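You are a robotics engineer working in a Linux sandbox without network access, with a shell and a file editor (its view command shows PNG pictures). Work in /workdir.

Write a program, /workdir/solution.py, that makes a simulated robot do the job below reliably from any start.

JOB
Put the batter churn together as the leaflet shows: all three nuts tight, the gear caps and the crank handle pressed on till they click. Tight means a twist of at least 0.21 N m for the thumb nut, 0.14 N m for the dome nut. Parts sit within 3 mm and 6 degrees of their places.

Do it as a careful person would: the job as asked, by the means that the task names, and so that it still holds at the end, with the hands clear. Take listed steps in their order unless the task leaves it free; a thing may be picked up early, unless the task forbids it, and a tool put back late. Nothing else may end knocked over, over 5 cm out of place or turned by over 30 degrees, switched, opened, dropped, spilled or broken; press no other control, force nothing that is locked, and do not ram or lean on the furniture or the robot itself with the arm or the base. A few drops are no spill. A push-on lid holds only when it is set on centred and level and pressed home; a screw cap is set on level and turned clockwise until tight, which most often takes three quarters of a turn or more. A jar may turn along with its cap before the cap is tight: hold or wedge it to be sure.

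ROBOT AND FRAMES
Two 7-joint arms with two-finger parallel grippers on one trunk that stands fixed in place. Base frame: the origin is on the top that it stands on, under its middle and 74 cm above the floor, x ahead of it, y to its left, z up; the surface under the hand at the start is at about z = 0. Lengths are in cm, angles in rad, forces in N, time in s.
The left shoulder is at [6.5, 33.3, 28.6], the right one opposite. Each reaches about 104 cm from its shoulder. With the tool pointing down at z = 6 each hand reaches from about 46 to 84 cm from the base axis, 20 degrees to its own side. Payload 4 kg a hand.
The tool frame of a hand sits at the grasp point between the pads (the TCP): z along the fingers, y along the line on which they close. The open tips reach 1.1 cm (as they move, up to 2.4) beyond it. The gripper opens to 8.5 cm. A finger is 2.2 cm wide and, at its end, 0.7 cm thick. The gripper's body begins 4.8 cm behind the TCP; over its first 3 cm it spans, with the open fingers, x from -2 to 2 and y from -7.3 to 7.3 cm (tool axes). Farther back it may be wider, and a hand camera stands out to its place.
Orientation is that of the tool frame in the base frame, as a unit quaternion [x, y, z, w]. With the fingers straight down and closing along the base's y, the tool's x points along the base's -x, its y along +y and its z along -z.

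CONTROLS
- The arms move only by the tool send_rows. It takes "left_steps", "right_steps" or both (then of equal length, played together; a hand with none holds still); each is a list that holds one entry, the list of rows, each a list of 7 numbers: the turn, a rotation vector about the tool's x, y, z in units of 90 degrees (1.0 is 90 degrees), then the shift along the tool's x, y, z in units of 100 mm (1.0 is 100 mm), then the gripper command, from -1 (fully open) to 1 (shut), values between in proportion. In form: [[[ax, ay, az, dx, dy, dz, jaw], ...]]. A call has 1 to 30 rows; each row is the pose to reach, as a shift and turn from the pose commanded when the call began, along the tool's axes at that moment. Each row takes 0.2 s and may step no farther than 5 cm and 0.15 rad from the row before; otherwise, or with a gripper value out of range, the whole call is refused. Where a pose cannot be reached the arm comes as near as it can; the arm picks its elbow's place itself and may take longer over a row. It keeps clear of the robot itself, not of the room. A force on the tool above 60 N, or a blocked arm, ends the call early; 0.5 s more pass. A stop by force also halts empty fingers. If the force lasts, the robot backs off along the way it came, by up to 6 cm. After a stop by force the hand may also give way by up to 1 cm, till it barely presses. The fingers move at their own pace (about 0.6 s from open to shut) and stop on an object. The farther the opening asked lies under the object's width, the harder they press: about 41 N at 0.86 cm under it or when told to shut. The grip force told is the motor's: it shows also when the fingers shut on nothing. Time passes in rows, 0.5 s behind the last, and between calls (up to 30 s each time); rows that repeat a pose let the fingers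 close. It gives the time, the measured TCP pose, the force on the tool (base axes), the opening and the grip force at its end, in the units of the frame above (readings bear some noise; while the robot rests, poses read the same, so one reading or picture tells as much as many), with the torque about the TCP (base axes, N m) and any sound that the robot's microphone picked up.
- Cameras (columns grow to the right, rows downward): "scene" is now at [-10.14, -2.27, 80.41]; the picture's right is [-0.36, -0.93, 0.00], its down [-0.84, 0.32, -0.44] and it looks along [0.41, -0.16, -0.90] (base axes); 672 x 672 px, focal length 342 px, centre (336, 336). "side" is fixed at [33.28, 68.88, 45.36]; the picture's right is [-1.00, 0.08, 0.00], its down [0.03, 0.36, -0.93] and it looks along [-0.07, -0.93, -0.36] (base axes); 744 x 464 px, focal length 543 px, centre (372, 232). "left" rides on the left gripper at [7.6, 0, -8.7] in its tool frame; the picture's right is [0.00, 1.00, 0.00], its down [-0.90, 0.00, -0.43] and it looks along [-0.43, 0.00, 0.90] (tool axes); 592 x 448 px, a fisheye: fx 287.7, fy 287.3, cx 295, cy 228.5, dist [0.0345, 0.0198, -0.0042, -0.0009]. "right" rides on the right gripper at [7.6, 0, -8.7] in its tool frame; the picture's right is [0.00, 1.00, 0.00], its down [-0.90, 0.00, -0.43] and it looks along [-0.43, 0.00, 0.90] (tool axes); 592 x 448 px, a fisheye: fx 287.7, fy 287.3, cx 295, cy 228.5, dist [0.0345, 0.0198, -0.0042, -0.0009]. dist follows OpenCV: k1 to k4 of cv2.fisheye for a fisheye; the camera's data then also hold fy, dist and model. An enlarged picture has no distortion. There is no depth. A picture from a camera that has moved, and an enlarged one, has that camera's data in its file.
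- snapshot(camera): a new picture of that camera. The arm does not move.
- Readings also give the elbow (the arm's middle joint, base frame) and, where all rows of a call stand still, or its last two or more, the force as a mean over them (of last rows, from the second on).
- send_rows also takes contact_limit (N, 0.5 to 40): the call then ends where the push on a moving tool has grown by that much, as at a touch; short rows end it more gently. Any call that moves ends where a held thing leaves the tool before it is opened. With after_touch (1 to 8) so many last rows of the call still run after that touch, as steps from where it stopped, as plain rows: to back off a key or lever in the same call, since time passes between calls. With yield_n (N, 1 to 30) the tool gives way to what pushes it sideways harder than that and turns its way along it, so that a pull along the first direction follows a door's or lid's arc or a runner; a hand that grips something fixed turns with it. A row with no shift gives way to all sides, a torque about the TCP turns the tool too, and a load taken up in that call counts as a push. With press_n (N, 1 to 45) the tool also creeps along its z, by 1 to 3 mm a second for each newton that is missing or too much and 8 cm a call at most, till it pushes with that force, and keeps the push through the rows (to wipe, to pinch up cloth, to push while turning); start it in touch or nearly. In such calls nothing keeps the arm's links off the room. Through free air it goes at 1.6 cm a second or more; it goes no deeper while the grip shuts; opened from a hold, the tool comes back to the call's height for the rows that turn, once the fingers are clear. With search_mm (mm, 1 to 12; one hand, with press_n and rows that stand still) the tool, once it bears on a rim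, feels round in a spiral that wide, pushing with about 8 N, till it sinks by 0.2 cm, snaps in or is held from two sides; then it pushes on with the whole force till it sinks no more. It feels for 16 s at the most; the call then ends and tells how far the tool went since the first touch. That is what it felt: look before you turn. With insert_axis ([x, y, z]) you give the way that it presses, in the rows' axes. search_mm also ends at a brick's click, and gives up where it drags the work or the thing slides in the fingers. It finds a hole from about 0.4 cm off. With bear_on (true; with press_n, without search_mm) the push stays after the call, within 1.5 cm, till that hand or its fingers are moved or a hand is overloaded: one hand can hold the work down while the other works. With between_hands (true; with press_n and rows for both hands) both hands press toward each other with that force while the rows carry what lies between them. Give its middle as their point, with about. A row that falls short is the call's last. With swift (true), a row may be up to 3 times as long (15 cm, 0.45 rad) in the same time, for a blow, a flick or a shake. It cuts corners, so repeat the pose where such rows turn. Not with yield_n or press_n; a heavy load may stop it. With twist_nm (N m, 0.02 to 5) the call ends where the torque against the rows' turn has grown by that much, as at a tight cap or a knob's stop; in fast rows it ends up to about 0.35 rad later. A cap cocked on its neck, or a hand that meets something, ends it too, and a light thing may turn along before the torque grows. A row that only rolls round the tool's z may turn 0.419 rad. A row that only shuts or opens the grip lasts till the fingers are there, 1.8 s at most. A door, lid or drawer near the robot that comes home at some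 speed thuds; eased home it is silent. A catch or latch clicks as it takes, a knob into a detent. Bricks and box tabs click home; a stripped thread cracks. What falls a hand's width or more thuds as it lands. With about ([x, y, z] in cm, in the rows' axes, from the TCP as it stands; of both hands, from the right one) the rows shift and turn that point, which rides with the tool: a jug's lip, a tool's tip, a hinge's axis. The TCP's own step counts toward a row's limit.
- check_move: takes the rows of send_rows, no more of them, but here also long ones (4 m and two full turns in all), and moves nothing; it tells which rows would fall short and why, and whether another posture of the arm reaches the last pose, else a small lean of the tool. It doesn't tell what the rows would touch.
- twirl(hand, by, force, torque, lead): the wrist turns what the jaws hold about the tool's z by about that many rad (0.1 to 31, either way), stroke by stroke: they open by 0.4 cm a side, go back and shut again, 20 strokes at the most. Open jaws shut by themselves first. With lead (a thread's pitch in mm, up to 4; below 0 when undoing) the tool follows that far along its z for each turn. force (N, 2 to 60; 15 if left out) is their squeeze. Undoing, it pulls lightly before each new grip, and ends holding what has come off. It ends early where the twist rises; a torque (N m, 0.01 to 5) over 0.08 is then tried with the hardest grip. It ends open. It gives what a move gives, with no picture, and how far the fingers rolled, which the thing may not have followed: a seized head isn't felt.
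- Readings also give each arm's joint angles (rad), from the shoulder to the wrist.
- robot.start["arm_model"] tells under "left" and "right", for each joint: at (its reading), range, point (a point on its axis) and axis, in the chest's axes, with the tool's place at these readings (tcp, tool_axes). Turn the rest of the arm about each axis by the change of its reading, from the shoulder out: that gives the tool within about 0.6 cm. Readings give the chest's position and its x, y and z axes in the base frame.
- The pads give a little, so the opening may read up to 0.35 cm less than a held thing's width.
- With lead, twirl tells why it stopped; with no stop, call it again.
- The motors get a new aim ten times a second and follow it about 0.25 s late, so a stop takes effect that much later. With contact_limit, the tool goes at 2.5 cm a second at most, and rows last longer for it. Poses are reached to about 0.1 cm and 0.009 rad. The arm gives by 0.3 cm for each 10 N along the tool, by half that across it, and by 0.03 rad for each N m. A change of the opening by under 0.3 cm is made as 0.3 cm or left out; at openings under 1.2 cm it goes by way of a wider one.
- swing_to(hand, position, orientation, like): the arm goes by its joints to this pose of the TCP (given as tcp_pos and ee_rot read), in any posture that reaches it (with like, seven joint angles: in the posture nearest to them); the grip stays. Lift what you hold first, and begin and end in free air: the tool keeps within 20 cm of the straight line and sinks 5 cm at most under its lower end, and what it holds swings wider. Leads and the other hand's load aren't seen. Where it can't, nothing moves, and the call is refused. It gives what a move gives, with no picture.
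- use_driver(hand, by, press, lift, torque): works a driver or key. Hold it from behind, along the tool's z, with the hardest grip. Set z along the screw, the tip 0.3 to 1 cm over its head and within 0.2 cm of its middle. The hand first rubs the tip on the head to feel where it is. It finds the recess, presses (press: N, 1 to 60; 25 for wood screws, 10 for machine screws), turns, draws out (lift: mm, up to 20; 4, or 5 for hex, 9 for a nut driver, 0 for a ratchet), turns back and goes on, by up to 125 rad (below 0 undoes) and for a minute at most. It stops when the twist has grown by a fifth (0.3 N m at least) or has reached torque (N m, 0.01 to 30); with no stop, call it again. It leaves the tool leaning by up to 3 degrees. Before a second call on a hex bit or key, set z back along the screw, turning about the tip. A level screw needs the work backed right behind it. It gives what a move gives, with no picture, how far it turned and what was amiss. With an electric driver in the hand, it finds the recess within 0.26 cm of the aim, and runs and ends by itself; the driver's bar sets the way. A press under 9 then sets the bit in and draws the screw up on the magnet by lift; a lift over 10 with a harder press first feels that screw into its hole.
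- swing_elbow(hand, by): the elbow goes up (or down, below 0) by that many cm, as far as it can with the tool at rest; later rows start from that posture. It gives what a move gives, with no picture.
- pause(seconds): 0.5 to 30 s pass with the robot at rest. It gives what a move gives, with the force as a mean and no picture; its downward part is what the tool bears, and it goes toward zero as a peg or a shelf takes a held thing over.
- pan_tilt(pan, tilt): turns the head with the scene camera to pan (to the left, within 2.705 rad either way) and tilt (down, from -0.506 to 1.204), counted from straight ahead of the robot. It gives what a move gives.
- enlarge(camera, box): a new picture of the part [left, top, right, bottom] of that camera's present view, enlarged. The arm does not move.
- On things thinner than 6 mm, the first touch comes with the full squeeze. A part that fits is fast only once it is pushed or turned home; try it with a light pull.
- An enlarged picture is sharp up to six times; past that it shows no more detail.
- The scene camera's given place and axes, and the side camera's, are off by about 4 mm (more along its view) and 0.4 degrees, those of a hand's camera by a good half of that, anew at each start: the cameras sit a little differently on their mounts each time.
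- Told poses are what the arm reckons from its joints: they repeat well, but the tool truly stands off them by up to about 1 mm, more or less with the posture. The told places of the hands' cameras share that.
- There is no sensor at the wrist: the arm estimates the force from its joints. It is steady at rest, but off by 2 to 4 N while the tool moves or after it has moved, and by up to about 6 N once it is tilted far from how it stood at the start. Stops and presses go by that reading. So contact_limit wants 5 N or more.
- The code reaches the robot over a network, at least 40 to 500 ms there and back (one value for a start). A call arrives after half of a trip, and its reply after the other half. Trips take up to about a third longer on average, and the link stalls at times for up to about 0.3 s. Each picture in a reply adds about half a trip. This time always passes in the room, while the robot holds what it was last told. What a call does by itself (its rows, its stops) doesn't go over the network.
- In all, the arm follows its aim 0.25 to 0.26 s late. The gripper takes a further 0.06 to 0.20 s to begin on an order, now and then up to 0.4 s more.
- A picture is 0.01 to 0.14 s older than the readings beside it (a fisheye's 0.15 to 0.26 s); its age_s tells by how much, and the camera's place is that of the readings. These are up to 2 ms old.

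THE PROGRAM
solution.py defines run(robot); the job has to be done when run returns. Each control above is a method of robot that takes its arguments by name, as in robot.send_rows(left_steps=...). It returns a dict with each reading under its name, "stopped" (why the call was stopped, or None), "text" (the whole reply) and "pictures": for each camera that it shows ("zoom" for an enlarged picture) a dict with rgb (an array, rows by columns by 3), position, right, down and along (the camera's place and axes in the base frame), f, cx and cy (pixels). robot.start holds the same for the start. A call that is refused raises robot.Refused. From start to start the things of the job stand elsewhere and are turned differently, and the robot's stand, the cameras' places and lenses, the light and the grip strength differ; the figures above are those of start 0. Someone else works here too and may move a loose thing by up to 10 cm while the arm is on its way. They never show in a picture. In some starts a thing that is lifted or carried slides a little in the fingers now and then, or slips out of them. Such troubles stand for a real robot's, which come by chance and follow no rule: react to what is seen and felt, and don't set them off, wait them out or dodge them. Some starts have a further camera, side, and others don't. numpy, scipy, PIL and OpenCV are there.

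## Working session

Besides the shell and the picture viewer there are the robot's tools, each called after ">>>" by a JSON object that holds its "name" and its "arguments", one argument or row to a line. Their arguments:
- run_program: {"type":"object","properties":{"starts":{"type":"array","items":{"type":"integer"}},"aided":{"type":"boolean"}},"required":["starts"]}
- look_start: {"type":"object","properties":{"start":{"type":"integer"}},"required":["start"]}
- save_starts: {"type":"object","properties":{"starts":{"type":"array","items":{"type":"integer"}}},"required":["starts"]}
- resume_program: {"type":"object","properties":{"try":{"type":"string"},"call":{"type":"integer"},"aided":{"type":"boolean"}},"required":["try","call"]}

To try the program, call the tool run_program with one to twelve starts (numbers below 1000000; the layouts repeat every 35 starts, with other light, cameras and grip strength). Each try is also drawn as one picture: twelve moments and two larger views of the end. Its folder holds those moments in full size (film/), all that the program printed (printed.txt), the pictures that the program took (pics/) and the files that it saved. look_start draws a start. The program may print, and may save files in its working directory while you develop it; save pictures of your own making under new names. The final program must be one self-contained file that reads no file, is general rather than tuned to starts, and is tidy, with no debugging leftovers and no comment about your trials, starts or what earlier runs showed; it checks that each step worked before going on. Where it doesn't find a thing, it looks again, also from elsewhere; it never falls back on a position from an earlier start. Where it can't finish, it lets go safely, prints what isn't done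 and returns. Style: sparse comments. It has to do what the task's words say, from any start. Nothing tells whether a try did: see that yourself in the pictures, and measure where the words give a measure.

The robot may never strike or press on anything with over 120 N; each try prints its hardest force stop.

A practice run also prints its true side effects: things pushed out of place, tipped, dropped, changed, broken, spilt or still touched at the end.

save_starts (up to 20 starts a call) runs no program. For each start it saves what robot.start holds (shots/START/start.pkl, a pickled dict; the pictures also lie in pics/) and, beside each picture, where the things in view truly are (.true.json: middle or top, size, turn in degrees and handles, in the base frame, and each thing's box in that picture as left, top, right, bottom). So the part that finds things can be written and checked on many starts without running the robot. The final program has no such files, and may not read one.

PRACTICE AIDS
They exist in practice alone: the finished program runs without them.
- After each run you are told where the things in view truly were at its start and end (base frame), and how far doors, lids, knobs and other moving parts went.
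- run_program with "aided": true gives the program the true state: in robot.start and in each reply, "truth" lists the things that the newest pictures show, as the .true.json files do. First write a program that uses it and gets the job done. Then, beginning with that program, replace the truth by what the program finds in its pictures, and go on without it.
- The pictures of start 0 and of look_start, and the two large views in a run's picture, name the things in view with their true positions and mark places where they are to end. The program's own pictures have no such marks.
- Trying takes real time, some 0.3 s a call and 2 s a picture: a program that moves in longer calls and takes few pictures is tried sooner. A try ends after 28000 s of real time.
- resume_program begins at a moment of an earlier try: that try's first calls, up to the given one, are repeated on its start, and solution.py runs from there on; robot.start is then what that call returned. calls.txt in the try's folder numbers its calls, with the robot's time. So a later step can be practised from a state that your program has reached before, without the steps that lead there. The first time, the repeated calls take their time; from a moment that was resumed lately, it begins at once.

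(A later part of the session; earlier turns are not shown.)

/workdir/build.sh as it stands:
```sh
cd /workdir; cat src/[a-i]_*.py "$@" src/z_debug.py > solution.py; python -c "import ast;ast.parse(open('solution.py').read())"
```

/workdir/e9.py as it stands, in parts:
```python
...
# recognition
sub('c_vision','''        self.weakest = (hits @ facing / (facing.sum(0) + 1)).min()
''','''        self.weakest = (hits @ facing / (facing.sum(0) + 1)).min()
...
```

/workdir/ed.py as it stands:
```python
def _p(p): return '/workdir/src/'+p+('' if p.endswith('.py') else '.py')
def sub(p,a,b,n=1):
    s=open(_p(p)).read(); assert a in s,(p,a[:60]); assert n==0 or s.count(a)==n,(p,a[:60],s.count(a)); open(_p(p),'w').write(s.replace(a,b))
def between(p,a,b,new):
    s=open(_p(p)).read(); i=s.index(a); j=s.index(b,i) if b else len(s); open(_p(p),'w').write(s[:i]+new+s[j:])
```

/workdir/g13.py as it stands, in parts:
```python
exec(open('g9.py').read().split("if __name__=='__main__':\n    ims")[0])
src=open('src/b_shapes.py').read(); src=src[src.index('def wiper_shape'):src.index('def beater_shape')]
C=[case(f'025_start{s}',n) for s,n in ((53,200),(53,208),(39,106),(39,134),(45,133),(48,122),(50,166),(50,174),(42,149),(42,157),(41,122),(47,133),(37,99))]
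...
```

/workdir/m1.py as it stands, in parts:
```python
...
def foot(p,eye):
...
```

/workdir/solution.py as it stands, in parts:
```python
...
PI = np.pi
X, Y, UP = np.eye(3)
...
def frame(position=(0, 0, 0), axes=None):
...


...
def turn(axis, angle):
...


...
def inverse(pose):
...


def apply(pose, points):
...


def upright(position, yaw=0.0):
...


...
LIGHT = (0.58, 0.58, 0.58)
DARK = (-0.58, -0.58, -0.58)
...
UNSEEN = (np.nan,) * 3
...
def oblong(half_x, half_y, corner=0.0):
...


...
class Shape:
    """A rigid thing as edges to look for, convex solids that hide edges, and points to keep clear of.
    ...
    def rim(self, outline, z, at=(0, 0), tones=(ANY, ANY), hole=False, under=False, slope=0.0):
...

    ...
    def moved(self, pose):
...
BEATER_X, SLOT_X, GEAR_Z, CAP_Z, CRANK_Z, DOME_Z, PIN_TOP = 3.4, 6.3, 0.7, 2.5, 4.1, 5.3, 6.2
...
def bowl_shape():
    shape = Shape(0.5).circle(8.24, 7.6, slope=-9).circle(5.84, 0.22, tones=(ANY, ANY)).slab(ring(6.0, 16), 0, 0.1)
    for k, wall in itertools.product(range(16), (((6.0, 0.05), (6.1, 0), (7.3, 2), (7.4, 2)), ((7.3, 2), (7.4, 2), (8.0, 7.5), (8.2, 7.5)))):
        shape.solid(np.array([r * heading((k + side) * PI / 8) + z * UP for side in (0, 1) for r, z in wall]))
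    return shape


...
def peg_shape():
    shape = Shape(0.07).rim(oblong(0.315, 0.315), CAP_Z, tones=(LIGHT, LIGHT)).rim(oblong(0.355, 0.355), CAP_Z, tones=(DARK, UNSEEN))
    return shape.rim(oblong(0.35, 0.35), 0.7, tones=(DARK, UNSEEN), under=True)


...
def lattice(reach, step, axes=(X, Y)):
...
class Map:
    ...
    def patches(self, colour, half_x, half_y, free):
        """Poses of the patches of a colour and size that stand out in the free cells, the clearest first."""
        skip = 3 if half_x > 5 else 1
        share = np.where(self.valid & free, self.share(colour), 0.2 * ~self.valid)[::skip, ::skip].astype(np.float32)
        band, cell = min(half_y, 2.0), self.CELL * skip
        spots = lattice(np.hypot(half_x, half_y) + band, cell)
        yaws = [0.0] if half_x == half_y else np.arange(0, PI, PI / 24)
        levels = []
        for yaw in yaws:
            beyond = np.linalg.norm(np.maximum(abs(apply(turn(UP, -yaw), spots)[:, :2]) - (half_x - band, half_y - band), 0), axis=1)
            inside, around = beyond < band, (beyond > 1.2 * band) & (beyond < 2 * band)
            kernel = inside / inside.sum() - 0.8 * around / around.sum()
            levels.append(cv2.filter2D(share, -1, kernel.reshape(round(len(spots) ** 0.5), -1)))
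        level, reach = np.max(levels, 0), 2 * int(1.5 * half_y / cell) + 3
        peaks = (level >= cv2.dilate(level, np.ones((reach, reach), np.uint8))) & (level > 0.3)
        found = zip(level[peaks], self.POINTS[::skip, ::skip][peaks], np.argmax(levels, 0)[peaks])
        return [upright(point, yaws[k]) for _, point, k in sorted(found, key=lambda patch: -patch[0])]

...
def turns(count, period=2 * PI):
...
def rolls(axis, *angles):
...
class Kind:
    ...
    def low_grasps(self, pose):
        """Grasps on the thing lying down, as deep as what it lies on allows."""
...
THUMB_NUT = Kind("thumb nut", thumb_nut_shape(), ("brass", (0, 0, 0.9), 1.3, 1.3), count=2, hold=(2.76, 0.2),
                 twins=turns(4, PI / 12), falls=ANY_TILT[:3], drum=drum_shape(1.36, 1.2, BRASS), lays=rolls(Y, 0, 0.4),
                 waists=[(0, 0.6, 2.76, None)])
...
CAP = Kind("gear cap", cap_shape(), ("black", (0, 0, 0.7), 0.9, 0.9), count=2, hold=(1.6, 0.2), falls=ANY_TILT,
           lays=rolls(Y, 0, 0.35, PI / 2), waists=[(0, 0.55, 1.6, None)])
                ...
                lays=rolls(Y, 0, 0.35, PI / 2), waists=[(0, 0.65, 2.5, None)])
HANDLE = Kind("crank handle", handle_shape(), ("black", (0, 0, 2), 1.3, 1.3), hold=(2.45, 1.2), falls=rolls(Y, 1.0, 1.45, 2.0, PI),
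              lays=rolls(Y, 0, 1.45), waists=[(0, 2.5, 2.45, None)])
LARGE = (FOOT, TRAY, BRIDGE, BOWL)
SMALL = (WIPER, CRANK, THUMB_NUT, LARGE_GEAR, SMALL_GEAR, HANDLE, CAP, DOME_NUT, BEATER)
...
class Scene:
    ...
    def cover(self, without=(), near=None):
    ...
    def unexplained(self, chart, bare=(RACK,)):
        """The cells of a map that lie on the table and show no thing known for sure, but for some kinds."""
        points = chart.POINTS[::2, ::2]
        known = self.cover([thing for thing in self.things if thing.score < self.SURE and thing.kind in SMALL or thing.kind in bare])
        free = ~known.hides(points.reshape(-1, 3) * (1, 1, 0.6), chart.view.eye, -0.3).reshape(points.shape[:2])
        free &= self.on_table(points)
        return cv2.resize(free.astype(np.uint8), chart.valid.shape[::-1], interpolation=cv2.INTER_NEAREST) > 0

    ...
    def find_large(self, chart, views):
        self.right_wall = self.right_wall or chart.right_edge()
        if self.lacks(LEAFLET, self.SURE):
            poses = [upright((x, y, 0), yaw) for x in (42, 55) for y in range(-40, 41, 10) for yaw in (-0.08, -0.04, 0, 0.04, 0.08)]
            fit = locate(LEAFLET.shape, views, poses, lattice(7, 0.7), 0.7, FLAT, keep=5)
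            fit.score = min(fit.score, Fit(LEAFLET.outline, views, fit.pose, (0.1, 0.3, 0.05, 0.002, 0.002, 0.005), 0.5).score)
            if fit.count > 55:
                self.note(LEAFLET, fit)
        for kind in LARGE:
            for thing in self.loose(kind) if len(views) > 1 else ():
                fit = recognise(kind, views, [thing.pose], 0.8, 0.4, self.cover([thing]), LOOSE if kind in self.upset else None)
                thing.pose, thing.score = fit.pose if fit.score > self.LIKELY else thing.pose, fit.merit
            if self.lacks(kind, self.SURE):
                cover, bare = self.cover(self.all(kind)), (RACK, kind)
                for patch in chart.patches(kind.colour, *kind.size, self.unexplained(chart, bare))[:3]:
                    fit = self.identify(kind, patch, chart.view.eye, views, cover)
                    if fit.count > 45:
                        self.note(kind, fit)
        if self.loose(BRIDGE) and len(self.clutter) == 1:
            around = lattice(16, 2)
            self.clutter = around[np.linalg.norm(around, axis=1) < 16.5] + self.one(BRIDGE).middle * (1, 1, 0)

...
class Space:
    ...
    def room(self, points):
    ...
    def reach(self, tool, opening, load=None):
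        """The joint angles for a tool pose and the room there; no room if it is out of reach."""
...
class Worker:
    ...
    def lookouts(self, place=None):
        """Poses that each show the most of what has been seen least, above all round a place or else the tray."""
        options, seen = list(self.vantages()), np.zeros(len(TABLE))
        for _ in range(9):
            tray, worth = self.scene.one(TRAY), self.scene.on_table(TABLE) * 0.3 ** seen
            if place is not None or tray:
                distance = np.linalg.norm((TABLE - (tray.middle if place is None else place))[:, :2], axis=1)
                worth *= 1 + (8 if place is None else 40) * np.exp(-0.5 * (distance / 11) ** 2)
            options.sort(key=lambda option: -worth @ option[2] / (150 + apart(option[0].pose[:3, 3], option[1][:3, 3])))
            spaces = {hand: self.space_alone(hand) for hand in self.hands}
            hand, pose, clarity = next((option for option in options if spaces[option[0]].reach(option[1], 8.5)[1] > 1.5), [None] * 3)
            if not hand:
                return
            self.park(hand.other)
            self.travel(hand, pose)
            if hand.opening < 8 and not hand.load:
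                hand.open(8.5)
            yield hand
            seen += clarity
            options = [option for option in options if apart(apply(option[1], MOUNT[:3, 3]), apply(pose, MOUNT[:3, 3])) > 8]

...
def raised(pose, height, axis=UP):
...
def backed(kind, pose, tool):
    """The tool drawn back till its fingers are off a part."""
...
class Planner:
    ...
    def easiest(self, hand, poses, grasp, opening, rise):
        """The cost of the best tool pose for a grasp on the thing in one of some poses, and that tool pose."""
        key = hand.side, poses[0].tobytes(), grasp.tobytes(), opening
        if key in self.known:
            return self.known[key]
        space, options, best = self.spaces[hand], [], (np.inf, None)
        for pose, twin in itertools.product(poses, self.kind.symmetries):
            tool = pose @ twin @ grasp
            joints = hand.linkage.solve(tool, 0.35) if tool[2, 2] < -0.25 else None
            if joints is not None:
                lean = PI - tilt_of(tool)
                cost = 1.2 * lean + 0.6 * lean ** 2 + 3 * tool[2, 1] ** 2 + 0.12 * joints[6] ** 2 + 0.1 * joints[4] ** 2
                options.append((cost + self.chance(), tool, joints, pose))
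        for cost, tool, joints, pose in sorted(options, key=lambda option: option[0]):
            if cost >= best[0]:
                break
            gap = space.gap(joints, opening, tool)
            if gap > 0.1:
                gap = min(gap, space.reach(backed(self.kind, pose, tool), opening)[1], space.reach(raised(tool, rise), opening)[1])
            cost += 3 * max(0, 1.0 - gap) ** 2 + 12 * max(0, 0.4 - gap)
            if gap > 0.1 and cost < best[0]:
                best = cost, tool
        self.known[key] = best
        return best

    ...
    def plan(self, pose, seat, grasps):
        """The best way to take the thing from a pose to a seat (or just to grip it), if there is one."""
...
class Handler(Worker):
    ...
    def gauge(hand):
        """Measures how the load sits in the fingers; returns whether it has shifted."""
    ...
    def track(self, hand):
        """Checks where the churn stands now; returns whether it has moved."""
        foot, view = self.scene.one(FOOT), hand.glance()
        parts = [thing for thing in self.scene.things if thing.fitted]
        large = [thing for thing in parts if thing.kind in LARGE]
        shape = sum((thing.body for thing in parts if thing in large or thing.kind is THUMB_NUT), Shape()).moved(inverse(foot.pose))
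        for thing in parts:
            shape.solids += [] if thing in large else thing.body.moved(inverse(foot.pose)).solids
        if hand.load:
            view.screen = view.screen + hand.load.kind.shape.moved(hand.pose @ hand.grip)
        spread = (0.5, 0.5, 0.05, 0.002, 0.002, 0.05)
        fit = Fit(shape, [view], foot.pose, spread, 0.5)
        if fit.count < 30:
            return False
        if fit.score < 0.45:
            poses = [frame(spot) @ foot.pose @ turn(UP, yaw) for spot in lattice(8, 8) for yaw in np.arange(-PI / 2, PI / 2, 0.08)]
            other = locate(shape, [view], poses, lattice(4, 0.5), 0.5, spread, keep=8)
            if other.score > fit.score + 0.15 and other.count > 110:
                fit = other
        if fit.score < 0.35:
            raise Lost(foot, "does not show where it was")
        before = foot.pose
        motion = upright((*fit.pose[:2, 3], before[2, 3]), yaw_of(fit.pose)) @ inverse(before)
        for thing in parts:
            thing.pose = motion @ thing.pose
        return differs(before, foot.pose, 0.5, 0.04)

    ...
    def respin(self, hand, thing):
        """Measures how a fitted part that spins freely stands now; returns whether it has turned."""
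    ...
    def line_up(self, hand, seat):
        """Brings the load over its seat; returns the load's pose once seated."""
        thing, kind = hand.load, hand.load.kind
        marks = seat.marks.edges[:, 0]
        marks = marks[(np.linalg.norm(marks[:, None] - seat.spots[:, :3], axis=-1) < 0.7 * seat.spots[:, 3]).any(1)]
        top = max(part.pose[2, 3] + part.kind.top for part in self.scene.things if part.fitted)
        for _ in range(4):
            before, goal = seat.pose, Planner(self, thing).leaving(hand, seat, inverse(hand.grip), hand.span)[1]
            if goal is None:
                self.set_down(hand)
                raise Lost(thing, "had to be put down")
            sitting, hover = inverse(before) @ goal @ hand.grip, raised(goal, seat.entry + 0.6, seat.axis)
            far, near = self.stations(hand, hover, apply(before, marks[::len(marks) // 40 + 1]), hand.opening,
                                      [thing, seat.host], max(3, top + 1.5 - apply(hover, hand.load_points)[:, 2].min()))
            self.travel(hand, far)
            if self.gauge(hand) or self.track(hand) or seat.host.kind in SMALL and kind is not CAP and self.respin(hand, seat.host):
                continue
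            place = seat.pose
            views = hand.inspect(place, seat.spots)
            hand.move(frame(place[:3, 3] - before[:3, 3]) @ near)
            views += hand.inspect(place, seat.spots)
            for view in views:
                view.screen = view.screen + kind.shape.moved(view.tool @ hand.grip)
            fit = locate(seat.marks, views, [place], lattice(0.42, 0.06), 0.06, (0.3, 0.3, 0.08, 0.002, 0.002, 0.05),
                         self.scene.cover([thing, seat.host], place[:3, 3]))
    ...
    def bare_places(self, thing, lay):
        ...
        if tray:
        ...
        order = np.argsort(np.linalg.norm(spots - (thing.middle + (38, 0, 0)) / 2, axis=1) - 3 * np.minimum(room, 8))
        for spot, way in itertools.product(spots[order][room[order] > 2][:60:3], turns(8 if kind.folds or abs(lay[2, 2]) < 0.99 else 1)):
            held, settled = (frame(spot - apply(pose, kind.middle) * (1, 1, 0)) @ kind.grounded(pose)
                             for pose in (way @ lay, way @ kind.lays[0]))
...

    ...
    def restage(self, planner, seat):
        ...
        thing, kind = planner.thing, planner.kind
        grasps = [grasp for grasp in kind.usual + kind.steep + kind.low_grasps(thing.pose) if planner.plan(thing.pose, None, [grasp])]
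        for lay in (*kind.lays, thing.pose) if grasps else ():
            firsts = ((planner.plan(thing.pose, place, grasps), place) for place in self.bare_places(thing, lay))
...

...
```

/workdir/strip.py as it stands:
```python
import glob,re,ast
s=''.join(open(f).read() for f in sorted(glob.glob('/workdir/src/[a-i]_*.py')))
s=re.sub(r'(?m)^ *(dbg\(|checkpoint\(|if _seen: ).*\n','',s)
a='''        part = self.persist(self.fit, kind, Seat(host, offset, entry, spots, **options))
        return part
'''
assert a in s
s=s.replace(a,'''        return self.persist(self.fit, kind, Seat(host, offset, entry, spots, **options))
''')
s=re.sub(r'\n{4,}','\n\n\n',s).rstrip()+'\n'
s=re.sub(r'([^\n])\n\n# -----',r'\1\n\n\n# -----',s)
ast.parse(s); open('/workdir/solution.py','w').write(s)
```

```bash
cd /workdir; cat > e15.py <<'E'
from ed import *
sub('b_shapes','''    for k, wall in itertools.product(range(16), (((6.0, 0.05), (6.1, 0), (7.3, 2), (7.4, 2)), ((7.3, 2), (7.4, 2), (8.0, 7.5), (8.2, 7.5)))):
''','''    walls = ((6.0, 0.05), (6.1, 0), (7.3, 2), (7.4, 2)), ((7.3, 2), (7.4, 2), (8.0, 7.5), (8.2, 7.5))
    for k, wall in itertools.product(range(16), walls):
''')
sub('b_shapes','''    shape = Shape(0.07).rim(oblong(0.315, 0.315), CAP_Z, tones=(LIGHT, LIGHT)).rim(oblong(0.355, 0.355), CAP_Z, tones=(DARK, UNSEEN))
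''','''    shape = Shape(0.07).rim(oblong(0.315, 0.315), CAP_Z, tones=(LIGHT, LIGHT))
    shape.rim(oblong(0.355, 0.355), CAP_Z, tones=(DARK, UNSEEN))
''')
sub('c_vision','''            beyond = np.linalg.norm(np.maximum(abs(apply(turn(UP, -yaw), spots)[:, :2]) - (half_x - band, half_y - band), 0), axis=1)
''','''            local = abs(apply(turn(UP, -yaw), spots)[:, :2])
            beyond = np.linalg.norm(np.maximum(local - (half_x - band, half_y - band), 0), axis=1)
''')
sub('e_world','''hold=(2.45, 1.2), falls=rolls(Y, 1.0, 1.45, 2.0, PI),
              lays=''','''hold=(2.45, 1.2),
              falls=rolls(Y, 1.0, 1.45, 2.0, PI), lays=''')
sub('e_world','''        known = self.cover([thing for thing in self.things if thing.score < self.SURE and thing.kind in SMALL or thing.kind in bare])
''','''        known = self.cover([thing for thing in self.things
                            if thing.kind in bare or (thing.kind in SMALL and thing.score < self.SURE)])
''')
sub('e_world','''            poses = [upright((x, y, 0), yaw) for x in (42, 55) for y in range(-40, 41, 10) for yaw in (-0.08, -0.04, 0, 0.04, 0.08)]
''','''            poses = [upright((x, y, 0), 0.04 * k) for x in (42, 55) for y in range(-40, 41, 10) for k in range(-2, 3)]
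''')
sub('g_robot','''            hand, pose, clarity = next((option for option in options if spaces[option[0]].reach(option[1], 8.5)[1] > 1.5), [None] * 3)
''','''            roomy = (option for option in options if spaces[option[0]].reach(option[1], 8.5)[1] > 1.5)
            hand, pose, clarity = next(roomy, [None] * 3)
''')
sub('h_job','''                gap = min(gap, space.reach(backed(self.kind, pose, tool), opening)[1], space.reach(raised(tool, rise), opening)[1])
''','''                gap = min(gap, *(space.reach(stop, opening)[1] for stop in (backed(self.kind, pose, tool), raised(tool, rise))))
''')
sub('h_job','''        shape = sum((thing.body for thing in parts if thing in large or thing.kind is THUMB_NUT), Shape()).moved(inverse(foot.pose))
''','''        shape = sum((thing.body for thing in parts if thing in large or thing.kind is THUMB_NUT), Shape())
        shape = shape.moved(inverse(foot.pose))
''')
sub('h_job','''            poses = [frame(spot) @ foot.pose @ turn(UP, yaw) for spot in lattice(8, 8) for yaw in np.arange(-PI / 2, PI / 2, 0.08)]
''','''            poses = [frame(spot) @ foot.pose @ way for spot in lattice(8, 8) for way in rolls(UP, *np.arange(-PI / 2, PI / 2, 0.08))]
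''')
sub('h_job','''            poses = [frame(spot) @ foot.pose @ way for spot in lattice(8, 8) for way in rolls(UP, *np.arange(-PI / 2, PI / 2, 0.08))]
''','''            ways = rolls(UP, *np.arange(-PI / 2, PI / 2, 0.08))
            poses = [frame(spot) @ foot.pose @ way for spot in lattice(8, 8) for way in ways]
''')
sub('h_job','''            if self.gauge(hand) or self.track(hand) or seat.host.kind in SMALL and kind is not CAP and self.respin(hand, seat.host):
''','''            if self.gauge(hand) or self.track(hand) or (host_spins and self.respin(hand, seat.host)):
''')
sub('h_job','''if part.fitted)
        for _ in range(4):
''','''if part.fitted)
        host_spins = seat.host.kind in SMALL and kind is not CAP
        for _ in range(4):
''')
sub('h_job','''        for spot, way in itertools.product(spots[order][room[order] > 2][:60:3], turns(8 if kind.folds or abs(lay[2, 2]) < 0.99 else 1)):
''','''        ways = turns(8 if kind.folds or abs(lay[2, 2]) < 0.99 else 1)
        for spot, way in itertools.product(spots[order][room[order] > 2][:60:3], ways):
''')
sub('h_job','''        grasps = [grasp for grasp in kind.usual + kind.steep + kind.low_grasps(thing.pose) if planner.plan(thing.pose, None, [grasp])]
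''','''        grasps = kind.usual + kind.steep + kind.low_grasps(thing.pose)
        grasps = [grasp for grasp in grasps if planner.plan(thing.pose, None, [grasp])]
''')
E
python e15.py; python strip.py; awk 'length>130' solution.py; python -c "import solution"; sh build.sh; for d in runs/02[4-9]_* runs/030_*; do b=${d##*/}; n=${b##*start}; echo -n "${b%%_*}:$((n%35)) "; done; cat ev.sh
```

```text
024:9 024:11 024:12 024:14 024:15 025:1 025:2 025:4 025:6 025:7 025:10 025:12 025:13 025:15 025:18 026:0 026:3 026:4 026:5 026:8 026:9 026:11 026:13 026:14 026:16 026:17 026:19 027:1 027:2 027:6 027:10 027:13 027:18 027:3 027:4 027:9 027:11 027:14 027:19 028:3 028:12 029:1 029:2 029:3 029:7 029:15 029:30 029:31 029:32 029:33 029:34 030:0 030:2 030:5 030:8 030:16 030:17 030:30 030:32 030:33 030:34 # events only
for r in "$@"; do echo "== $r"; grep -v '^  small\|^  large\|^vantage\|#settle' /workdir/runs/$r/log.txt | awk '/^=====/{h=$0; next} /^TRUTH|^SLIDE|^TROUBLE|REFUSED|thud|leant|crack|left the|^retrack|^searched|Error|^  File|^real/{ if(h!=""){print h; h=""}; print}' | grep -v '^TRUTH [0-9]* \(thumb\|dome\) nut \[\([^,]*, [^,]*\),.*-> \[\2,' | sed 's/  */ /g; s/\[ /[/g; s/ \]/]/g' | cut -c1-${W:-150}; done
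```

>>> {"name": "run_program", "arguments": {
  "starts": [176,179,181,182,184,185,187,188,193,194],
  "aided": true
}}

```text
start 176: the program ran to its end; ended at 2025 s after 718 calls; force stops 0; side effects: none; picture: runs/032_start176/film.png
truly, at the start (base frame, cm): churn foot middle [20.9, 15.5, 6.3], turned 88.0 degrees; steel mixing bowl middle [37.0, 41.3, 3.8], turned -93.0 degrees; churn bridge middle [12.3, 46.0, 4.0], turned -170.0 degrees; wire beater middle [39.5, 14.4, 1.8], turned 67.0 degrees; bowl wiper middle [41.9, -19.8, 5.3], turned -93.0 degrees; small gear middle [22.9, -9.0, 1.3], turned -89.0 degrees; wire beater middle [41.8, 3.1, 1.8], turned 105.0 degrees; bowl wiper middle [41.6, -25.3, 5.3], turned -93.0 degrees; small gear middle [23.0, -14.6, 1.3], turned -89.0 degrees; large gear middle [31.4, -20.4, 2.7], turned -89.0 degrees; crank arm middle [29.2, -29.4, 1.7], turned -89.0 degrees; gear cap middle [28.2, -9.0, 1.1], turned -89.0 degrees; thumb nut middle [23.1, -20.2, 1.0], turned -89.0 degrees; gear cap middle [28.3, -14.0, 1.1], turned -89.0 degrees; thumb nut middle [23.2, -26.0, 1.0], turned -89.0 degrees; crank handle middle [23.2, -31.6, 2.2], turned -89.0 degrees
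truly, at the end (base frame, cm): churn foot middle [20.9, 15.5, 6.3], turned 88.0 degrees; steel mixing bowl middle [20.8, 15.6, 5.2], turned 166.0 degrees; churn bridge middle [20.9, 15.5, 13.9], turned 88.0 degrees; wire beater middle [20.7, 12.2, 8.5], turned -90.0 degrees; bowl wiper middle [20.7, 9.2, 8.9], turned -92.0 degrees; small gear middle [20.7, 12.2, 13.0], turned -1.0 degrees; wire beater middle [21.0, 18.9, 8.5], turned -90.0 degrees; bowl wiper middle [21.1, 21.9, 8.9], turned -91.0 degrees; small gear middle [21.0, 18.9, 13.0], turned -180.0 degrees; large gear middle [20.9, 15.5, 14.4], turned -2.0 degrees; crank arm middle [20.8, 12.9, 16.7], turned -93.0 degrees; gear cap middle [20.7, 12.2, 14.6], turned -90.0 degrees; thumb nut middle [20.5, 4.7, 12.0], turned -147.0 degrees; gear cap middle [21.0, 18.9, 14.6], turned -133.0 degrees; thumb nut middle [21.3, 26.3, 12.0], turned 65.0 degrees; crank handle middle [20.6, 9.6, 18.1], turned -104.0 degrees
Setting right: the bowl is not where it was.
The churn is assembled.

start 179: the program ran to its end; ended at 2536 s after 948 calls; force stops 0; side effects: none; picture: runs/032_start179/film.png
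truly, at the start (base frame, cm): churn foot middle [26.5, 6.7, 6.3], turned 11.0 degrees; steel mixing bowl middle [44.6, 44.7, 3.8], turned -69.0 degrees; churn bridge middle [21.1, 33.0, 3.7], turned 88.0 degrees; wire beater middle [48.1, 22.8, 1.8], turned 127.0 degrees; bowl wiper middle [45.3, -29.3, 5.3], turned -90.0 degrees; small gear middle [24.7, -13.0, 1.3], turned -102.0 degrees; wire beater middle [59.9, -21.6, 1.6], turned 161.0 degrees; bowl wiper middle [45.3, -34.8, 5.3], turned -90.0 degrees; small gear middle [23.5, -18.4, 1.3], turned -102.0 degrees; large gear middle [30.5, -25.9, 2.7], turned -102.0 degrees; crank arm middle [26.4, -34.2, 1.7], turned -102.0 degrees; gear cap middle [29.9, -14.0, 1.1], turned -102.0 degrees; thumb nut middle [22.4, -23.9, 1.0], turned -102.0 degrees; gear cap middle [28.8, -18.9, 1.1], turned -102.0 degrees; thumb nut middle [21.2, -29.6, 1.0], turned -102.0 degrees; crank handle middle [20.1, -35.1, 2.2], turned -102.0 degrees
truly, at the end (base frame, cm): churn foot middle [26.5, 6.7, 6.3], turned 11.0 degrees; steel mixing bowl middle [26.4, 6.7, 5.2], turned -137.0 degrees; churn bridge middle [26.5, 6.6, 13.9], turned 11.0 degrees; wire beater middle [29.9, 7.2, 8.5], turned -124.0 degrees; bowl wiper middle [32.7, 7.8, 8.9], turned -169.0 degrees; small gear middle [73.9, 60.7, 1.1], turned -103.0 degrees; wire beater middle [22.6, 7.1, 9.5], turned 151.0 degrees; bowl wiper middle [20.2, 5.5, 8.9], turned 11.0 degrees; small gear middle [29.8, 7.2, 13.0], turned -124.0 degrees; large gear middle [30.5, -25.9, 2.7], turned -102.0 degrees; crank arm middle [26.4, -34.2, 1.7], turned -102.0 degrees; gear cap middle [29.9, -14.0, 1.1], turned -102.0 degrees; thumb nut middle [15.9, 4.7, 12.0], turned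 -135.0 degrees; gear cap middle [28.8, -18.9, 1.1], turned -102.0 degrees; thumb nut middle [37.1, 8.7, 12.0], turned -104.0 degrees; crank handle middle [20.1, -35.1, 2.2], turned -102.0 degrees
Setting right: the small gear cannot be brought over its place.
Setting right: the small gear cannot be brought over its place.
Setting right: the small gear cannot be brought over its place.
Setting right: the small gear cannot be brought over its place.
Setting right: the small gear cannot be brought over its place.
Setting right: the small gear cannot be brought over its place.
Setting right: the small gear cannot be brought over its place.
Setting right: the small gear cannot be brought over its place.
Setting right: the small gear cannot be brought over its place.
Setting right: the foot does not show where it was.
Setting right: the foot does not show where it was.
Setting right: the small gear has slipped out of the fingers.
Stopped, as it went wrong 12 times. Not done: small gears, gear caps, large gear, crank arm, dome nut, crank handle.

start 181: the program ran to its end; ended at 2030 s after 761 calls; force stops 0; side effects: none; picture: runs/032_start181/film.png
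truly, at the start (base frame, cm): churn foot middle [32.7, 2.0, 6.3], turned -15.0 degrees; steel mixing bowl middle [49.2, 32.1, 3.8], turned 66.0 degrees; churn bridge middle [23.7, 27.5, 5.3], turned -111.0 degrees; wire beater middle [8.8, -18.4, 1.6], turned 64.0 degrees; bowl wiper middle [40.3, -28.0, 5.3], turned -80.0 degrees; small gear middle [19.5, -16.8, 1.3], turned -97.0 degrees; wire beater middle [56.2, -27.2, 1.6], turned -40.0 degrees; bowl wiper middle [41.2, -33.4, 5.3], turned -80.0 degrees; small gear middle [18.8, -22.3, 1.3], turned -97.0 degrees; large gear middle [26.3, -29.3, 2.7], turned -97.0 degrees; crank arm middle [22.9, -37.8, 1.7], turned -97.0 degrees; gear cap middle [24.8, -17.5, 1.1], turned -97.0 degrees; thumb nut middle [18.1, -27.9, 1.0], turned -97.0 degrees; gear cap middle [24.2, -22.4, 1.1], turned -97.0 degrees; thumb nut middle [17.4, -33.7, 1.0], turned -97.0 degrees; crank handle middle [16.7, -39.2, 2.2], turned -97.0 degrees
truly, at the end (base frame, cm): churn foot middle [32.7, 2.0, 6.3], turned -15.0 degrees; steel mixing bowl middle [32.6, 2.1, 5.2], turned 23.0 degrees; churn bridge middle [32.6, 2.0, 13.9], turned 165.0 degrees; wire beater middle [29.4, 2.9, 8.5], turned 164.0 degrees; bowl wiper middle [26.6, 3.7, 8.9], turned -16.0 degrees; small gear middle [29.4, 2.9, 13.0], turned -16.0 degrees; wire beater middle [36.0, 1.2, 8.5], turned 30.0 degrees; bowl wiper middle [38.8, 0.4, 8.9], turned -13.0 degrees; small gear middle [36.0, 1.1, 13.0], turned -60.0 degrees; large gear middle [32.6, 2.0, 14.4], turned -15.0 degrees; crank arm middle [35.2, 1.2, 16.7], turned -17.0 degrees; gear cap middle [36.0, 1.2, 14.6], turned -103.0 degrees; thumb nut middle [43.2, -0.7, 12.0], turned -134.0 degrees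; gear cap middle [29.4, 2.9, 14.6], turned -70.0 degrees; thumb nut middle [22.3, 4.8, 12.0], turned -99.0 degrees; crank handle middle [38.3, 0.2, 18.1], turned -20.0 degrees
The churn is assembled.

start 182: the program ran to its end; ended at 2096 s after 779 calls; force stops 0; side effects: none; picture: runs/032_start182/film.png
truly, at the start (base frame, cm): churn foot middle [30.0, 4.5, 6.3], turned -6.0 degrees; steel mixing bowl middle [39.6, 40.1, 3.8], turned -114.0 degrees; churn bridge middle [20.1, 43.8, 5.3], turned 91.0 degrees; wire beater middle [47.5, -7.8, 4.2], turned -167.0 degrees; bowl wiper middle [46.4, -25.6, 5.3], turned -90.0 degrees; small gear middle [27.6, -10.0, 1.3], turned -90.0 degrees; wire beater middle [42.4, -40.9, 1.6], turned -79.0 degrees; bowl wiper middle [46.4, -31.1, 5.3], turned -90.0 degrees; small gear middle [27.6, -15.6, 1.3], turned -90.0 degrees; large gear middle [35.9, -21.5, 2.7], turned -90.0 degrees; crank arm middle [33.6, -30.4, 1.7], turned -90.0 degrees; gear cap middle [32.9, -10.0, 1.1], turned -90.0 degrees; thumb nut middle [27.6, -21.2, 1.0], turned -90.0 degrees; gear cap middle [32.9, -15.0, 1.1], turned -90.0 degrees; thumb nut middle [27.6, -27.0, 1.0], turned -90.0 degrees; crank handle middle [27.6, -32.6, 2.2], turned -90.0 degrees
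truly, at the end (base frame, cm): churn foot middle [30.0, 4.5, 6.3], turned -6.0 degrees; steel mixing bowl middle [30.1, 4.5, 5.2], turned -176.0 degrees; churn bridge middle [29.9, 4.5, 13.9], turned -6.0 degrees; wire beater middle [33.4, 4.1, 8.5], turned -90.0 degrees; bowl wiper middle [36.3, 3.9, 8.9], turned 175.0 degrees; small gear middle [26.5, 4.8, 13.0], turned -5.0 degrees; wire beater middle [26.5, 4.8, 8.5], turned -5.0 degrees; bowl wiper middle [23.6, 5.1, 8.9], turned 174.0 degrees; small gear middle [33.4, 4.1, 13.0], turned 0.0 degrees; large gear middle [29.9, 4.5, 14.4], turned -7.0 degrees; crank arm middle [27.3, 4.9, 16.7], turned 172.0 degrees; gear cap middle [26.5, 4.8, 14.6], turned -9.0 degrees; thumb nut middle [40.7, 3.4, 12.0], turned -104.0 degrees; gear cap middle [33.4, 4.1, 14.6], turned -70.0 degrees; thumb nut middle [19.2, 5.6, 12.0], turned -74.0 degrees; crank handle middle [24.0, 5.3, 18.1], turned -54.0 degrees
Setting right: the beater cannot be brought over its place.
Setting right: the small gear had to be put down.
The churn is assembled.

start 184: the program ran to its end; ended at 1980 s after 706 calls; force stops 0; side effects: none; picture: runs/032_start184/film.png
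truly, at the start (base frame, cm): churn foot middle [30.1, -18.8, 6.3], turned -98.0 degrees; steel mixing bowl middle [42.9, 6.8, 3.8], turned -88.0 degrees; churn bridge middle [17.0, 14.5, 4.8], turned -106.0 degrees; wire beater middle [48.3, -33.1, 1.6], turned -142.0 degrees; bowl wiper middle [41.1, -55.8, 5.3], turned -72.0 degrees; small gear middle [17.7, -40.4, 1.3], turned -88.0 degrees; wire beater middle [55.0, -47.8, 1.8], turned -93.0 degrees; bowl wiper middle [42.8, -61.1, 5.3], turned -72.0 degrees; small gear middle [17.9, -46.0, 1.3], turned -88.0 degrees; large gear middle [26.4, -51.6, 2.7], turned -88.0 degrees; crank arm middle [24.3, -60.6, 1.7], turned -88.0 degrees; gear cap middle [23.0, -40.2, 1.1], turned -88.0 degrees; thumb nut middle [18.0, -51.6, 1.0], turned -88.0 degrees; gear cap middle [23.1, -45.2, 1.1], turned -88.0 degrees; thumb nut middle [18.2, -57.4, 1.0], turned -88.0 degrees; crank handle middle [18.4, -63.0, 2.2], turned -88.0 degrees
truly, at the end (base frame, cm): churn foot middle [30.1, -18.7, 6.3], turned -98.0 degrees; steel mixing bowl middle [30.0, -18.8, 5.2], turned -125.0 degrees; churn bridge middle [30.1, -18.8, 13.9], turned 83.0 degrees; wire beater middle [30.5, -15.4, 8.5], turned 158.0 degrees; bowl wiper middle [30.9, -12.5, 8.9], turned 83.0 degrees; small gear middle [29.6, -22.0, 13.0], turned 83.0 degrees; wire beater middle [29.6, -22.1, 8.5], turned -98.0 degrees; bowl wiper middle [29.3, -25.1, 8.9], turned 82.0 degrees; small gear middle [30.5, -15.4, 13.0], turned -23.0 degrees; large gear middle [30.1, -18.7, 14.4], turned -98.0 degrees; crank arm middle [30.5, -16.1, 16.7], turned 81.0 degrees; gear cap middle [29.6, -22.1, 14.6], turned -85.0 degrees; thumb nut middle [31.5, -8.0, 12.0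], turned -45.0 degrees; thumb nut middle [28.7, -29.4, 12.0], turned -77.0 degrees; crank handle middle [31.0, -12.8, 18.1], turned 22.0 degrees; dome nut middle [30.1, -18.8, 17.8], turned -21.0 degrees
The churn is assembled.

start 185: the program ran to its end; ended at 2268 s after 770 calls; force stops 0; side effects: none; picture: runs/032_start185/film.png
truly, at the start (base frame, cm): churn foot middle [31.1, -17.6, 6.3], turned 47.0 degrees; steel mixing bowl middle [35.7, 18.3, 3.8], turned 90.0 degrees; churn bridge middle [15.5, 19.0, 5.2], turned 87.0 degrees; wire beater middle [53.9, -62.5, 1.8], turned -18.0 degrees; bowl wiper middle [44.0, -58.3, 5.3], turned -80.0 degrees; small gear middle [17.8, -44.6, 1.3], turned -80.0 degrees; wire beater middle [42.9, -52.2, 6.6], turned -80.0 degrees; bowl wiper middle [45.0, -63.7, 5.3], turned -80.0 degrees; small gear middle [18.7, -50.1, 1.3], turned -80.0 degrees; large gear middle [27.9, -54.5, 2.7], turned -80.0 degrees; crank arm middle [27.2, -63.7, 1.7], turned -80.0 degrees; gear cap middle [23.0, -43.7, 1.1], turned -80.0 degrees; thumb nut middle [19.7, -55.6, 1.0], turned -80.0 degrees; gear cap middle [23.9, -48.6, 1.1], turned -80.0 degrees; thumb nut middle [20.7, -61.4, 1.0], turned -80.0 degrees; crank handle middle [21.7, -66.9, 2.2], turned -80.0 degrees
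truly, at the end (base frame, cm): churn foot middle [31.1, -17.6, 6.3], turned 47.0 degrees; steel mixing bowl middle [31.2, -17.6, 5.2], turned 79.0 degrees; churn bridge middle [31.1, -17.6, 13.9], turned 47.0 degrees; wire beater middle [28.8, -20.1, 8.5], turned 2.0 degrees; bowl wiper middle [26.8, -22.2, 8.9], turned 47.0 degrees; small gear middle [28.9, -20.1, 13.0], turned -88.0 degrees; wire beater middle [33.5, -15.1, 8.5], turned -2.0 degrees; bowl wiper middle [35.4, -13.0, 8.9], turned 46.0 degrees; small gear middle [33.5, -15.1, 13.0], turned -2.0 degrees; large gear middle [31.1, -17.6, 14.4], turned 45.0 degrees; crank arm middle [32.9, -15.7, 16.7], turned 45.0 degrees; gear cap middle [28.8, -20.1, 14.6], turned 31.0 degrees; thumb nut middle [38.5, -9.7, 12.0], turned -39.0 degrees; thumb nut middle [23.8, -25.5, 12.0], turned -53.0 degrees; crank handle middle [35.2, -13.3, 18.1], turned 13.0 degrees; dome nut middle [31.1, -17.6, 17.8], turned -42.0 degrees
Setting right: the gear cap is not where it was.
The churn is assembled.

start 187: the program ran to its end; ended at 2108 s after 786 calls; force stops 0; side effects: none; picture: runs/032_start187/film.png
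truly, at the start (base frame, cm): churn foot middle [37.1, 9.7, 6.3], turned -107.0 degrees; steel mixing bowl middle [43.4, 36.0, 3.8], turned -103.0 degrees; churn bridge middle [18.0, 19.0, 3.7], turned 78.0 degrees; wire beater middle [58.0, -36.0, 1.6], turned 167.0 degrees; bowl wiper middle [46.4, -24.0, 5.3], turned -90.0 degrees; small gear middle [27.6, -10.0, 1.3], turned -90.0 degrees; wire beater middle [11.1, -12.3, 1.6], turned -176.0 degrees; bowl wiper middle [46.4, -29.5, 5.3], turned -90.0 degrees; small gear middle [27.6, -15.6, 1.3], turned -90.0 degrees; large gear middle [35.9, -21.5, 2.7], turned -90.0 degrees; crank arm middle [33.6, -30.4, 1.7], turned -90.0 degrees; gear cap middle [32.9, -10.0, 1.1], turned -90.0 degrees; thumb nut middle [27.6, -21.2, 1.0], turned -90.0 degrees; gear cap middle [32.9, -15.0, 1.1], turned -90.0 degrees; thumb nut middle [27.6, -27.0, 1.0], turned -90.0 degrees; crank handle middle [27.6, -32.6, 2.2], turned -90.0 degrees
truly, at the end (base frame, cm): churn foot middle [37.1, 9.7, 6.3], turned -107.0 degrees; steel mixing bowl middle [37.1, 9.6, 5.2], turned -130.0 degrees; churn bridge middle [37.0, 9.6, 13.9], turned 72.0 degrees; wire beater middle [36.1, 6.4, 8.5], turned -152.0 degrees; bowl wiper middle [38.9, 15.7, 8.9], turned -106.0 degrees; small gear middle [36.1, 6.4, 13.0], turned -59.0 degrees; wire beater middle [38.1, 12.9, 8.5], turned -105.0 degrees; bowl wiper middle [35.2, 3.6, 8.9], turned -108.0 degrees; small gear middle [38.1, 12.9, 13.0], turned -16.0 degrees; large gear middle [37.0, 9.6, 14.4], turned -19.0 degrees; crank arm middle [36.2, 7.1, 16.7], turned -109.0 degrees; gear cap middle [36.1, 6.4, 14.6], turned -88.0 degrees; thumb nut middle [40.3, 20.0, 12.0], turned -104.0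 degrees; gear cap middle [38.1, 12.9, 14.6], turned -25.0 degrees; thumb nut middle [33.9, -0.6, 12.0], turned -116.0 degrees; crank handle middle [35.1, 4.0, 18.1], turned -56.0 degrees
Setting right: the beater has slipped out of the fingers.
Setting right: the small gear had to be put down.
The churn is assembled.

start 188: the program ran to its end; ended at 2211 s after 777 calls; force stops 0; side effects: none; picture: runs/032_start188/film.png
truly, at the start (base frame, cm): churn foot middle [36.8, 7.4, 6.3], turned 174.0 degrees; steel mixing bowl middle [42.4, 44.8, 3.8], turned -77.0 degrees; churn bridge middle [19.5, 34.6, 4.4], turned 63.0 degrees; wire beater middle [44.0, -42.2, 1.6], turned -104.0 degrees; bowl wiper middle [45.4, -21.4, 5.3], turned -93.0 degrees; small gear middle [25.5, -6.9, 1.3], turned -91.0 degrees; wire beater middle [60.5, -19.8, 1.7], turned -49.0 degrees; bowl wiper middle [45.1, -26.8, 5.3], turned -93.0 degrees; small gear middle [25.3, -12.5, 1.3], turned -91.0 degrees; large gear middle [33.5, -18.6, 2.7], turned -91.0 degrees; crank arm middle [31.0, -27.5, 1.7], turned -91.0 degrees; gear cap middle [30.8, -7.1, 1.1], turned -91.0 degrees; thumb nut middle [25.2, -18.1, 1.0], turned -91.0 degrees; gear cap middle [30.7, -12.1, 1.1], turned -91.0 degrees; thumb nut middle [25.1, -23.9, 1.0], turned -91.0 degrees; crank handle middle [25.0, -29.5, 2.2], turned -91.0 degrees
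truly, at the end (base frame, cm): churn foot middle [36.8, 7.4, 6.3], turned 174.0 degrees; steel mixing bowl middle [36.8, 7.5, 5.2], turned -141.0 degrees; churn bridge middle [36.9, 7.4, 13.9], turned 174.0 degrees; wire beater middle [40.2, 7.0, 8.5], turned 173.0 degrees; bowl wiper middle [30.5, 8.0, 8.9], turned 174.0 degrees; small gear middle [40.2, 7.0, 13.0], turned -97.0 degrees; wire beater middle [33.5, 7.8, 8.5], turned -51.0 degrees; bowl wiper middle [43.2, 6.8, 8.9], turned 173.0 degrees; small gear middle [33.5, 7.7, 13.0], turned -51.0 degrees; large gear middle [36.9, 7.4, 14.4], turned -6.0 degrees; crank arm middle [34.2, 7.6, 16.7], turned 175.0 degrees; gear cap middle [33.5, 7.8, 14.6], turned -64.0 degrees; thumb nut middle [26.1, 8.5, 12.0], turned -122.0 degrees; gear cap middle [40.2, 7.0, 14.6], turned -33.0 degrees; thumb nut middle [47.6, 6.4, 12.0], turned -106.0 degrees; crank handle middle [30.9, 7.9, 18.1], turned -88.0 degrees
Setting right: the beater has slipped out of the fingers.
The churn is assembled.

start 193: the program ran to its end; ended at 2100 s after 765 calls; force stops 0; side effects: none; picture: runs/032_start193/film.png
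truly, at the start (base frame, cm): churn foot middle [33.4, -20.5, 6.3], turned -90.0 degrees; steel mixing bowl middle [42.1, 9.7, 3.8], turned -70.0 degrees; churn bridge middle [14.3, 4.9, 5.3], turned -113.0 degrees; wire beater middle [46.2, -19.6, 1.6], turned -129.0 degrees; bowl wiper middle [46.0, -54.6, 5.3], turned -90.0 degrees; small gear middle [23.1, -42.7, 1.3], turned -79.0 degrees; wire beater middle [58.9, -55.4, 1.6], turned -43.0 degrees; bowl wiper middle [45.9, -60.1, 5.3], turned -90.0 degrees; small gear middle [24.2, -48.2, 1.3], turned -79.0 degrees; large gear middle [33.5, -52.3, 2.7], turned -79.0 degrees; crank arm middle [33.0, -61.5, 1.7], turned -79.0 degrees; gear cap middle [28.3, -41.7, 1.1], turned -79.0 degrees; thumb nut middle [25.3, -53.7, 1.0], turned -79.0 degrees; gear cap middle [29.3, -46.6, 1.1], turned -79.0 degrees; thumb nut middle [26.5, -59.4, 1.0], turned -79.0 degrees; crank handle middle [27.6, -64.9, 2.2], turned -79.0 degrees
truly, at the end (base frame, cm): churn foot middle [33.4, -20.5, 6.3], turned -90.0 degrees; steel mixing bowl middle [33.4, -20.5, 5.2], turned -85.0 degrees; churn bridge middle [33.4, -20.5, 13.9], turned 90.0 degrees; wire beater middle [33.4, -17.2, 8.5], turned 135.0 degrees; bowl wiper middle [33.4, -14.3, 8.9], turned 91.0 degrees; small gear middle [33.4, -17.2, 13.0], turned 43.0 degrees; wire beater middle [33.5, -24.0, 8.5], turned 91.0 degrees; bowl wiper middle [33.5, -26.9, 8.9], turned 90.0 degrees; small gear middle [33.5, -24.0, 13.0], turned 90.0 degrees; large gear middle [33.4, -20.6, 14.4], turned -1.0 degrees; crank arm middle [33.5, -17.9, 16.7], turned 87.0 degrees; gear cap middle [33.5, -24.0, 14.6], turned -80.0 degrees; thumb nut middle [33.4, -31.3, 12.0],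 turned -69.0 degrees; gear cap middle [33.4, -17.2, 14.6], turned 6.0 degrees; thumb nut middle [33.4, -9.7, 12.0], turned -54.0 degrees; crank handle middle [33.6, -14.6, 18.1], turned 18.0 degrees
The churn is assembled.

start 194: the program ran to its end; ended at 2059 s after 769 calls; force stops 0; side effects: none; picture: runs/032_start194/film.png
truly, at the start (base frame, cm): churn foot middle [23.6, -17.8, 6.3], turned 173.0 degrees; steel mixing bowl middle [33.7, 6.9, 3.8], turned -103.0 degrees; churn bridge middle [12.2, 12.2, 4.6], turned -107.0 degrees; wire beater middle [49.2, -70.2, 1.6], turned -41.0 degrees; bowl wiper middle [46.4, -54.0, 5.3], turned -90.0 degrees; small gear middle [26.3, -42.6, 1.3], turned -107.0 degrees; wire beater middle [58.3, -54.1, 1.6], turned 42.0 degrees; bowl wiper middle [46.4, -59.5, 5.3], turned -90.0 degrees; small gear middle [24.6, -47.9, 1.3], turned -107.0 degrees; large gear middle [30.8, -56.0, 2.7], turned -107.0 degrees; crank arm middle [26.0, -63.8, 1.7], turned -107.0 degrees; gear cap middle [31.4, -44.2, 1.1], turned -107.0 degrees; thumb nut middle [23.0, -53.3, 1.0], turned -107.0 degrees; gear cap middle [29.9, -48.9, 1.1], turned -107.0 degrees; thumb nut middle [21.2, -58.8, 1.0], turned -107.0 degrees; crank handle middle [19.6, -64.2, 2.2], turned -107.0 degrees
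truly, at the end (base frame, cm): churn foot middle [23.6, -17.8, 6.3], turned 173.0 degrees; steel mixing bowl middle [23.5, -17.7, 5.2], turned -159.0 degrees; churn bridge middle [23.6, -17.7, 13.9], turned 174.0 degrees; wire beater middle [20.2, -17.3, 8.5], turned 39.0 degrees; bowl wiper middle [17.3, -17.0, 8.9], turned -5.0 degrees; small gear middle [20.2, -17.3, 13.0], turned -141.0 degrees; wire beater middle [27.0, -18.1, 8.5], turned -141.0 degrees; bowl wiper middle [29.9, -18.4, 8.9], turned -7.0 degrees; small gear middle [27.1, -18.1, 13.0], turned -141.0 degrees; large gear middle [23.6, -17.8, 14.4], turned -7.0 degrees; crank arm middle [26.3, -18.1, 16.7], turned -9.0 degrees; gear cap middle [20.2, -17.3, 14.6], turned -107.0 degrees; thumb nut middle [34.3, -19.0, 12.0], turned -61.0 degrees; gear cap middle [27.0, -18.1, 14.6], turned -44.0 degrees; thumb nut middle [12.8, -16.5, 12.0], turned -75.0 degrees; crank handle middle [29.5, -18.7, 18.1], turned -5.0 degrees
The churn is assembled.
```

```bash
cd /workdir; W=150 sh ev.sh 032_start179 | head -70; grep -n "=====\|CHECKPOINT" runs/032_start179/log.txt | cut -c1-100 | sed -n 12,40p
```

```text
== 032_start179
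===== bowl left 0.41 lean 0.12 [44.7 44.33 3.65]
TRUTH 128 steel mixing bowl [44.6, 44.7, 3.8] -69.0 0 -> [44.4, 44.4, 3.8] -72.0 0
===== bridge right 0.09 lean 0.0 [21.12 32.82 3.49]
searched -0.09 [-0.42 -2.09]
===== at thumb nut right 0.0
===== at thumb nut right 0.0
===== stage beater left 1.02 w 2.7 lean 0.0 lay 1.52 [47.98 22.59 1.59] [48.99 42.99 2.9]
TRUTH 381 wire beater [51.0, 45.1, 1.8] -46.0 87 -> [51.6, 44.6, 1.6] -47.0 85
===== stage beater right 1.29 w 3.8 lean 0.0 lay 1.52 [59.97 -21.53 1.04] [60.99 -24.99 2.9]
TRUTH 439 wire beater [63.1, -27.1, 1.7] -132.0 87 -> [63.1, -27.1, 1.6] -130.0 85
===== small gear left 2.94 lean 0.15 [24.5 -12.87 1.29]
TRUTH 537 wire beater [23.1, 6.0, 8.5] 145.0 0 -> [23.2, 5.8, 8.7] 155.0 5
searched 1.75 [-1.31 2.27]
TRUTH 538 wire beater [23.2, 5.8, 8.7] 155.0 5 -> [22.6, 7.1, 9.5] 151.0 23
TROUBLE the small gear cannot be brought over its place
TROUBLE the small gear cannot be brought over its place
TROUBLE the small gear cannot be brought over its place
===== small gear left 2.8 lean 0.0 [32.97 -6.03 0.96]
TROUBLE the small gear cannot be brought over its place
TROUBLE the small gear cannot be brought over its place
TROUBLE the small gear cannot be brought over its place
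===== small gear left 2.65 lean 0.0 [38.81 -5.93 0.94]
TROUBLE the small gear cannot be brought over its place
retrack 0.48 281 [0.9 0.82 -0.12 -0.01 0.01 0.29]
TROUBLE the small gear cannot be brought over its place
TROUBLE the small gear cannot be brought over its place
===== small gear left 2.28 lean 0.0 [38.9 -5.98 0.96]
retrack 0.41 381 [3.48 0.76 0.5 -0.01 0.01 0.19]
retrack 0.38 34 [93.48 -91.25 -0. -0. -0. 9.06]
TROUBLE the foot does not show where it was
retrack 0.42 180 [-68.4 91.08 -0.01 -0. -0. 11.57]
retrack 0.39 47 [49.15 -114.12 -0.05 0. -0. -14.09]
TROUBLE the foot does not show where it was
retrack 0.43 176 [-71.16 83.87 -0.05 -0. 0. 11.75]
retrack 0.31 422 [0.08 1.67 0.05 -0. -0. -0.47]
retrack 0.31 131 [-53.21 -54.79 -0. -0. -0. 1.08]
retrack 0.4 183 [71.49 85.89 0.01 0. 0. -11.68]
SLIDE 947 small gear [0.02 0.02 1.72] -> [21.57 -3.47 32.01] at [70.9 49.2 1.2] 57.0 88
 #947 t2533 l swing [45.51, 40.69, 29.22] F [-0.7, 0.6, -0.9] w 0.0 23.1 STOP stopped (left hand): the held thing left the tool; the commanded pose is
TROUBLE the small gear has slipped out of the fingers
TRUTH 948 small gear [70.9, 49.2, 1.2] 57.0 88 -> [73.9, 60.7, 1.1] -103.0 90
real 3755 cpu 527 calls 948 pics 373
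286:===== wiper right 1.33 lean 0.0 [ 45.28 -29.54   5.14]
319:CHECKPOINT wiper1 call 331 real 1663
320:===== wiper right 1.37 lean 0.0 [ 44.77 -34.55   5.28]
349:CHECKPOINT wiper2 call 362 real 1759
350:===== stage beater left 1.02 w 2.7 lean 0.0 lay 1.52 [47.98 22.59  1.59] [48.99 42.99  2.9 ]
378:===== beater right 3.45 lean 0.5 [51.61 44.46  1.21]
412:CHECKPOINT beater1 call 423 real 2029
413:===== stage beater right 1.29 w 3.8 lean 0.0 lay 1.52 [ 59.97 -21.53   1.04] [ 60.99 -24.99   2.
437:===== beater left 3.19 lean 0.65 [ 63.18 -27.06   1.58]
469:CHECKPOINT beater2 call 479 real 2251
470:===== small gear left 2.33 lean 0.0 [ 23.33 -18.3    1.29]
499:CHECKPOINT smallgear1 call 510 real 2356
500:===== small gear left 2.94 lean 0.15 [ 24.5  -12.87   1.29]
604:===== small gear left 2.8 lean 0.0 [32.97 -6.03  0.96]
705:===== small gear left 2.65 lean 0.0 [38.81 -5.93  0.94]
795:===== small gear left 2.28 lean 0.0 [38.9  -5.98  0.96]
867:CHECKPOINT end call 948 real 3755
```

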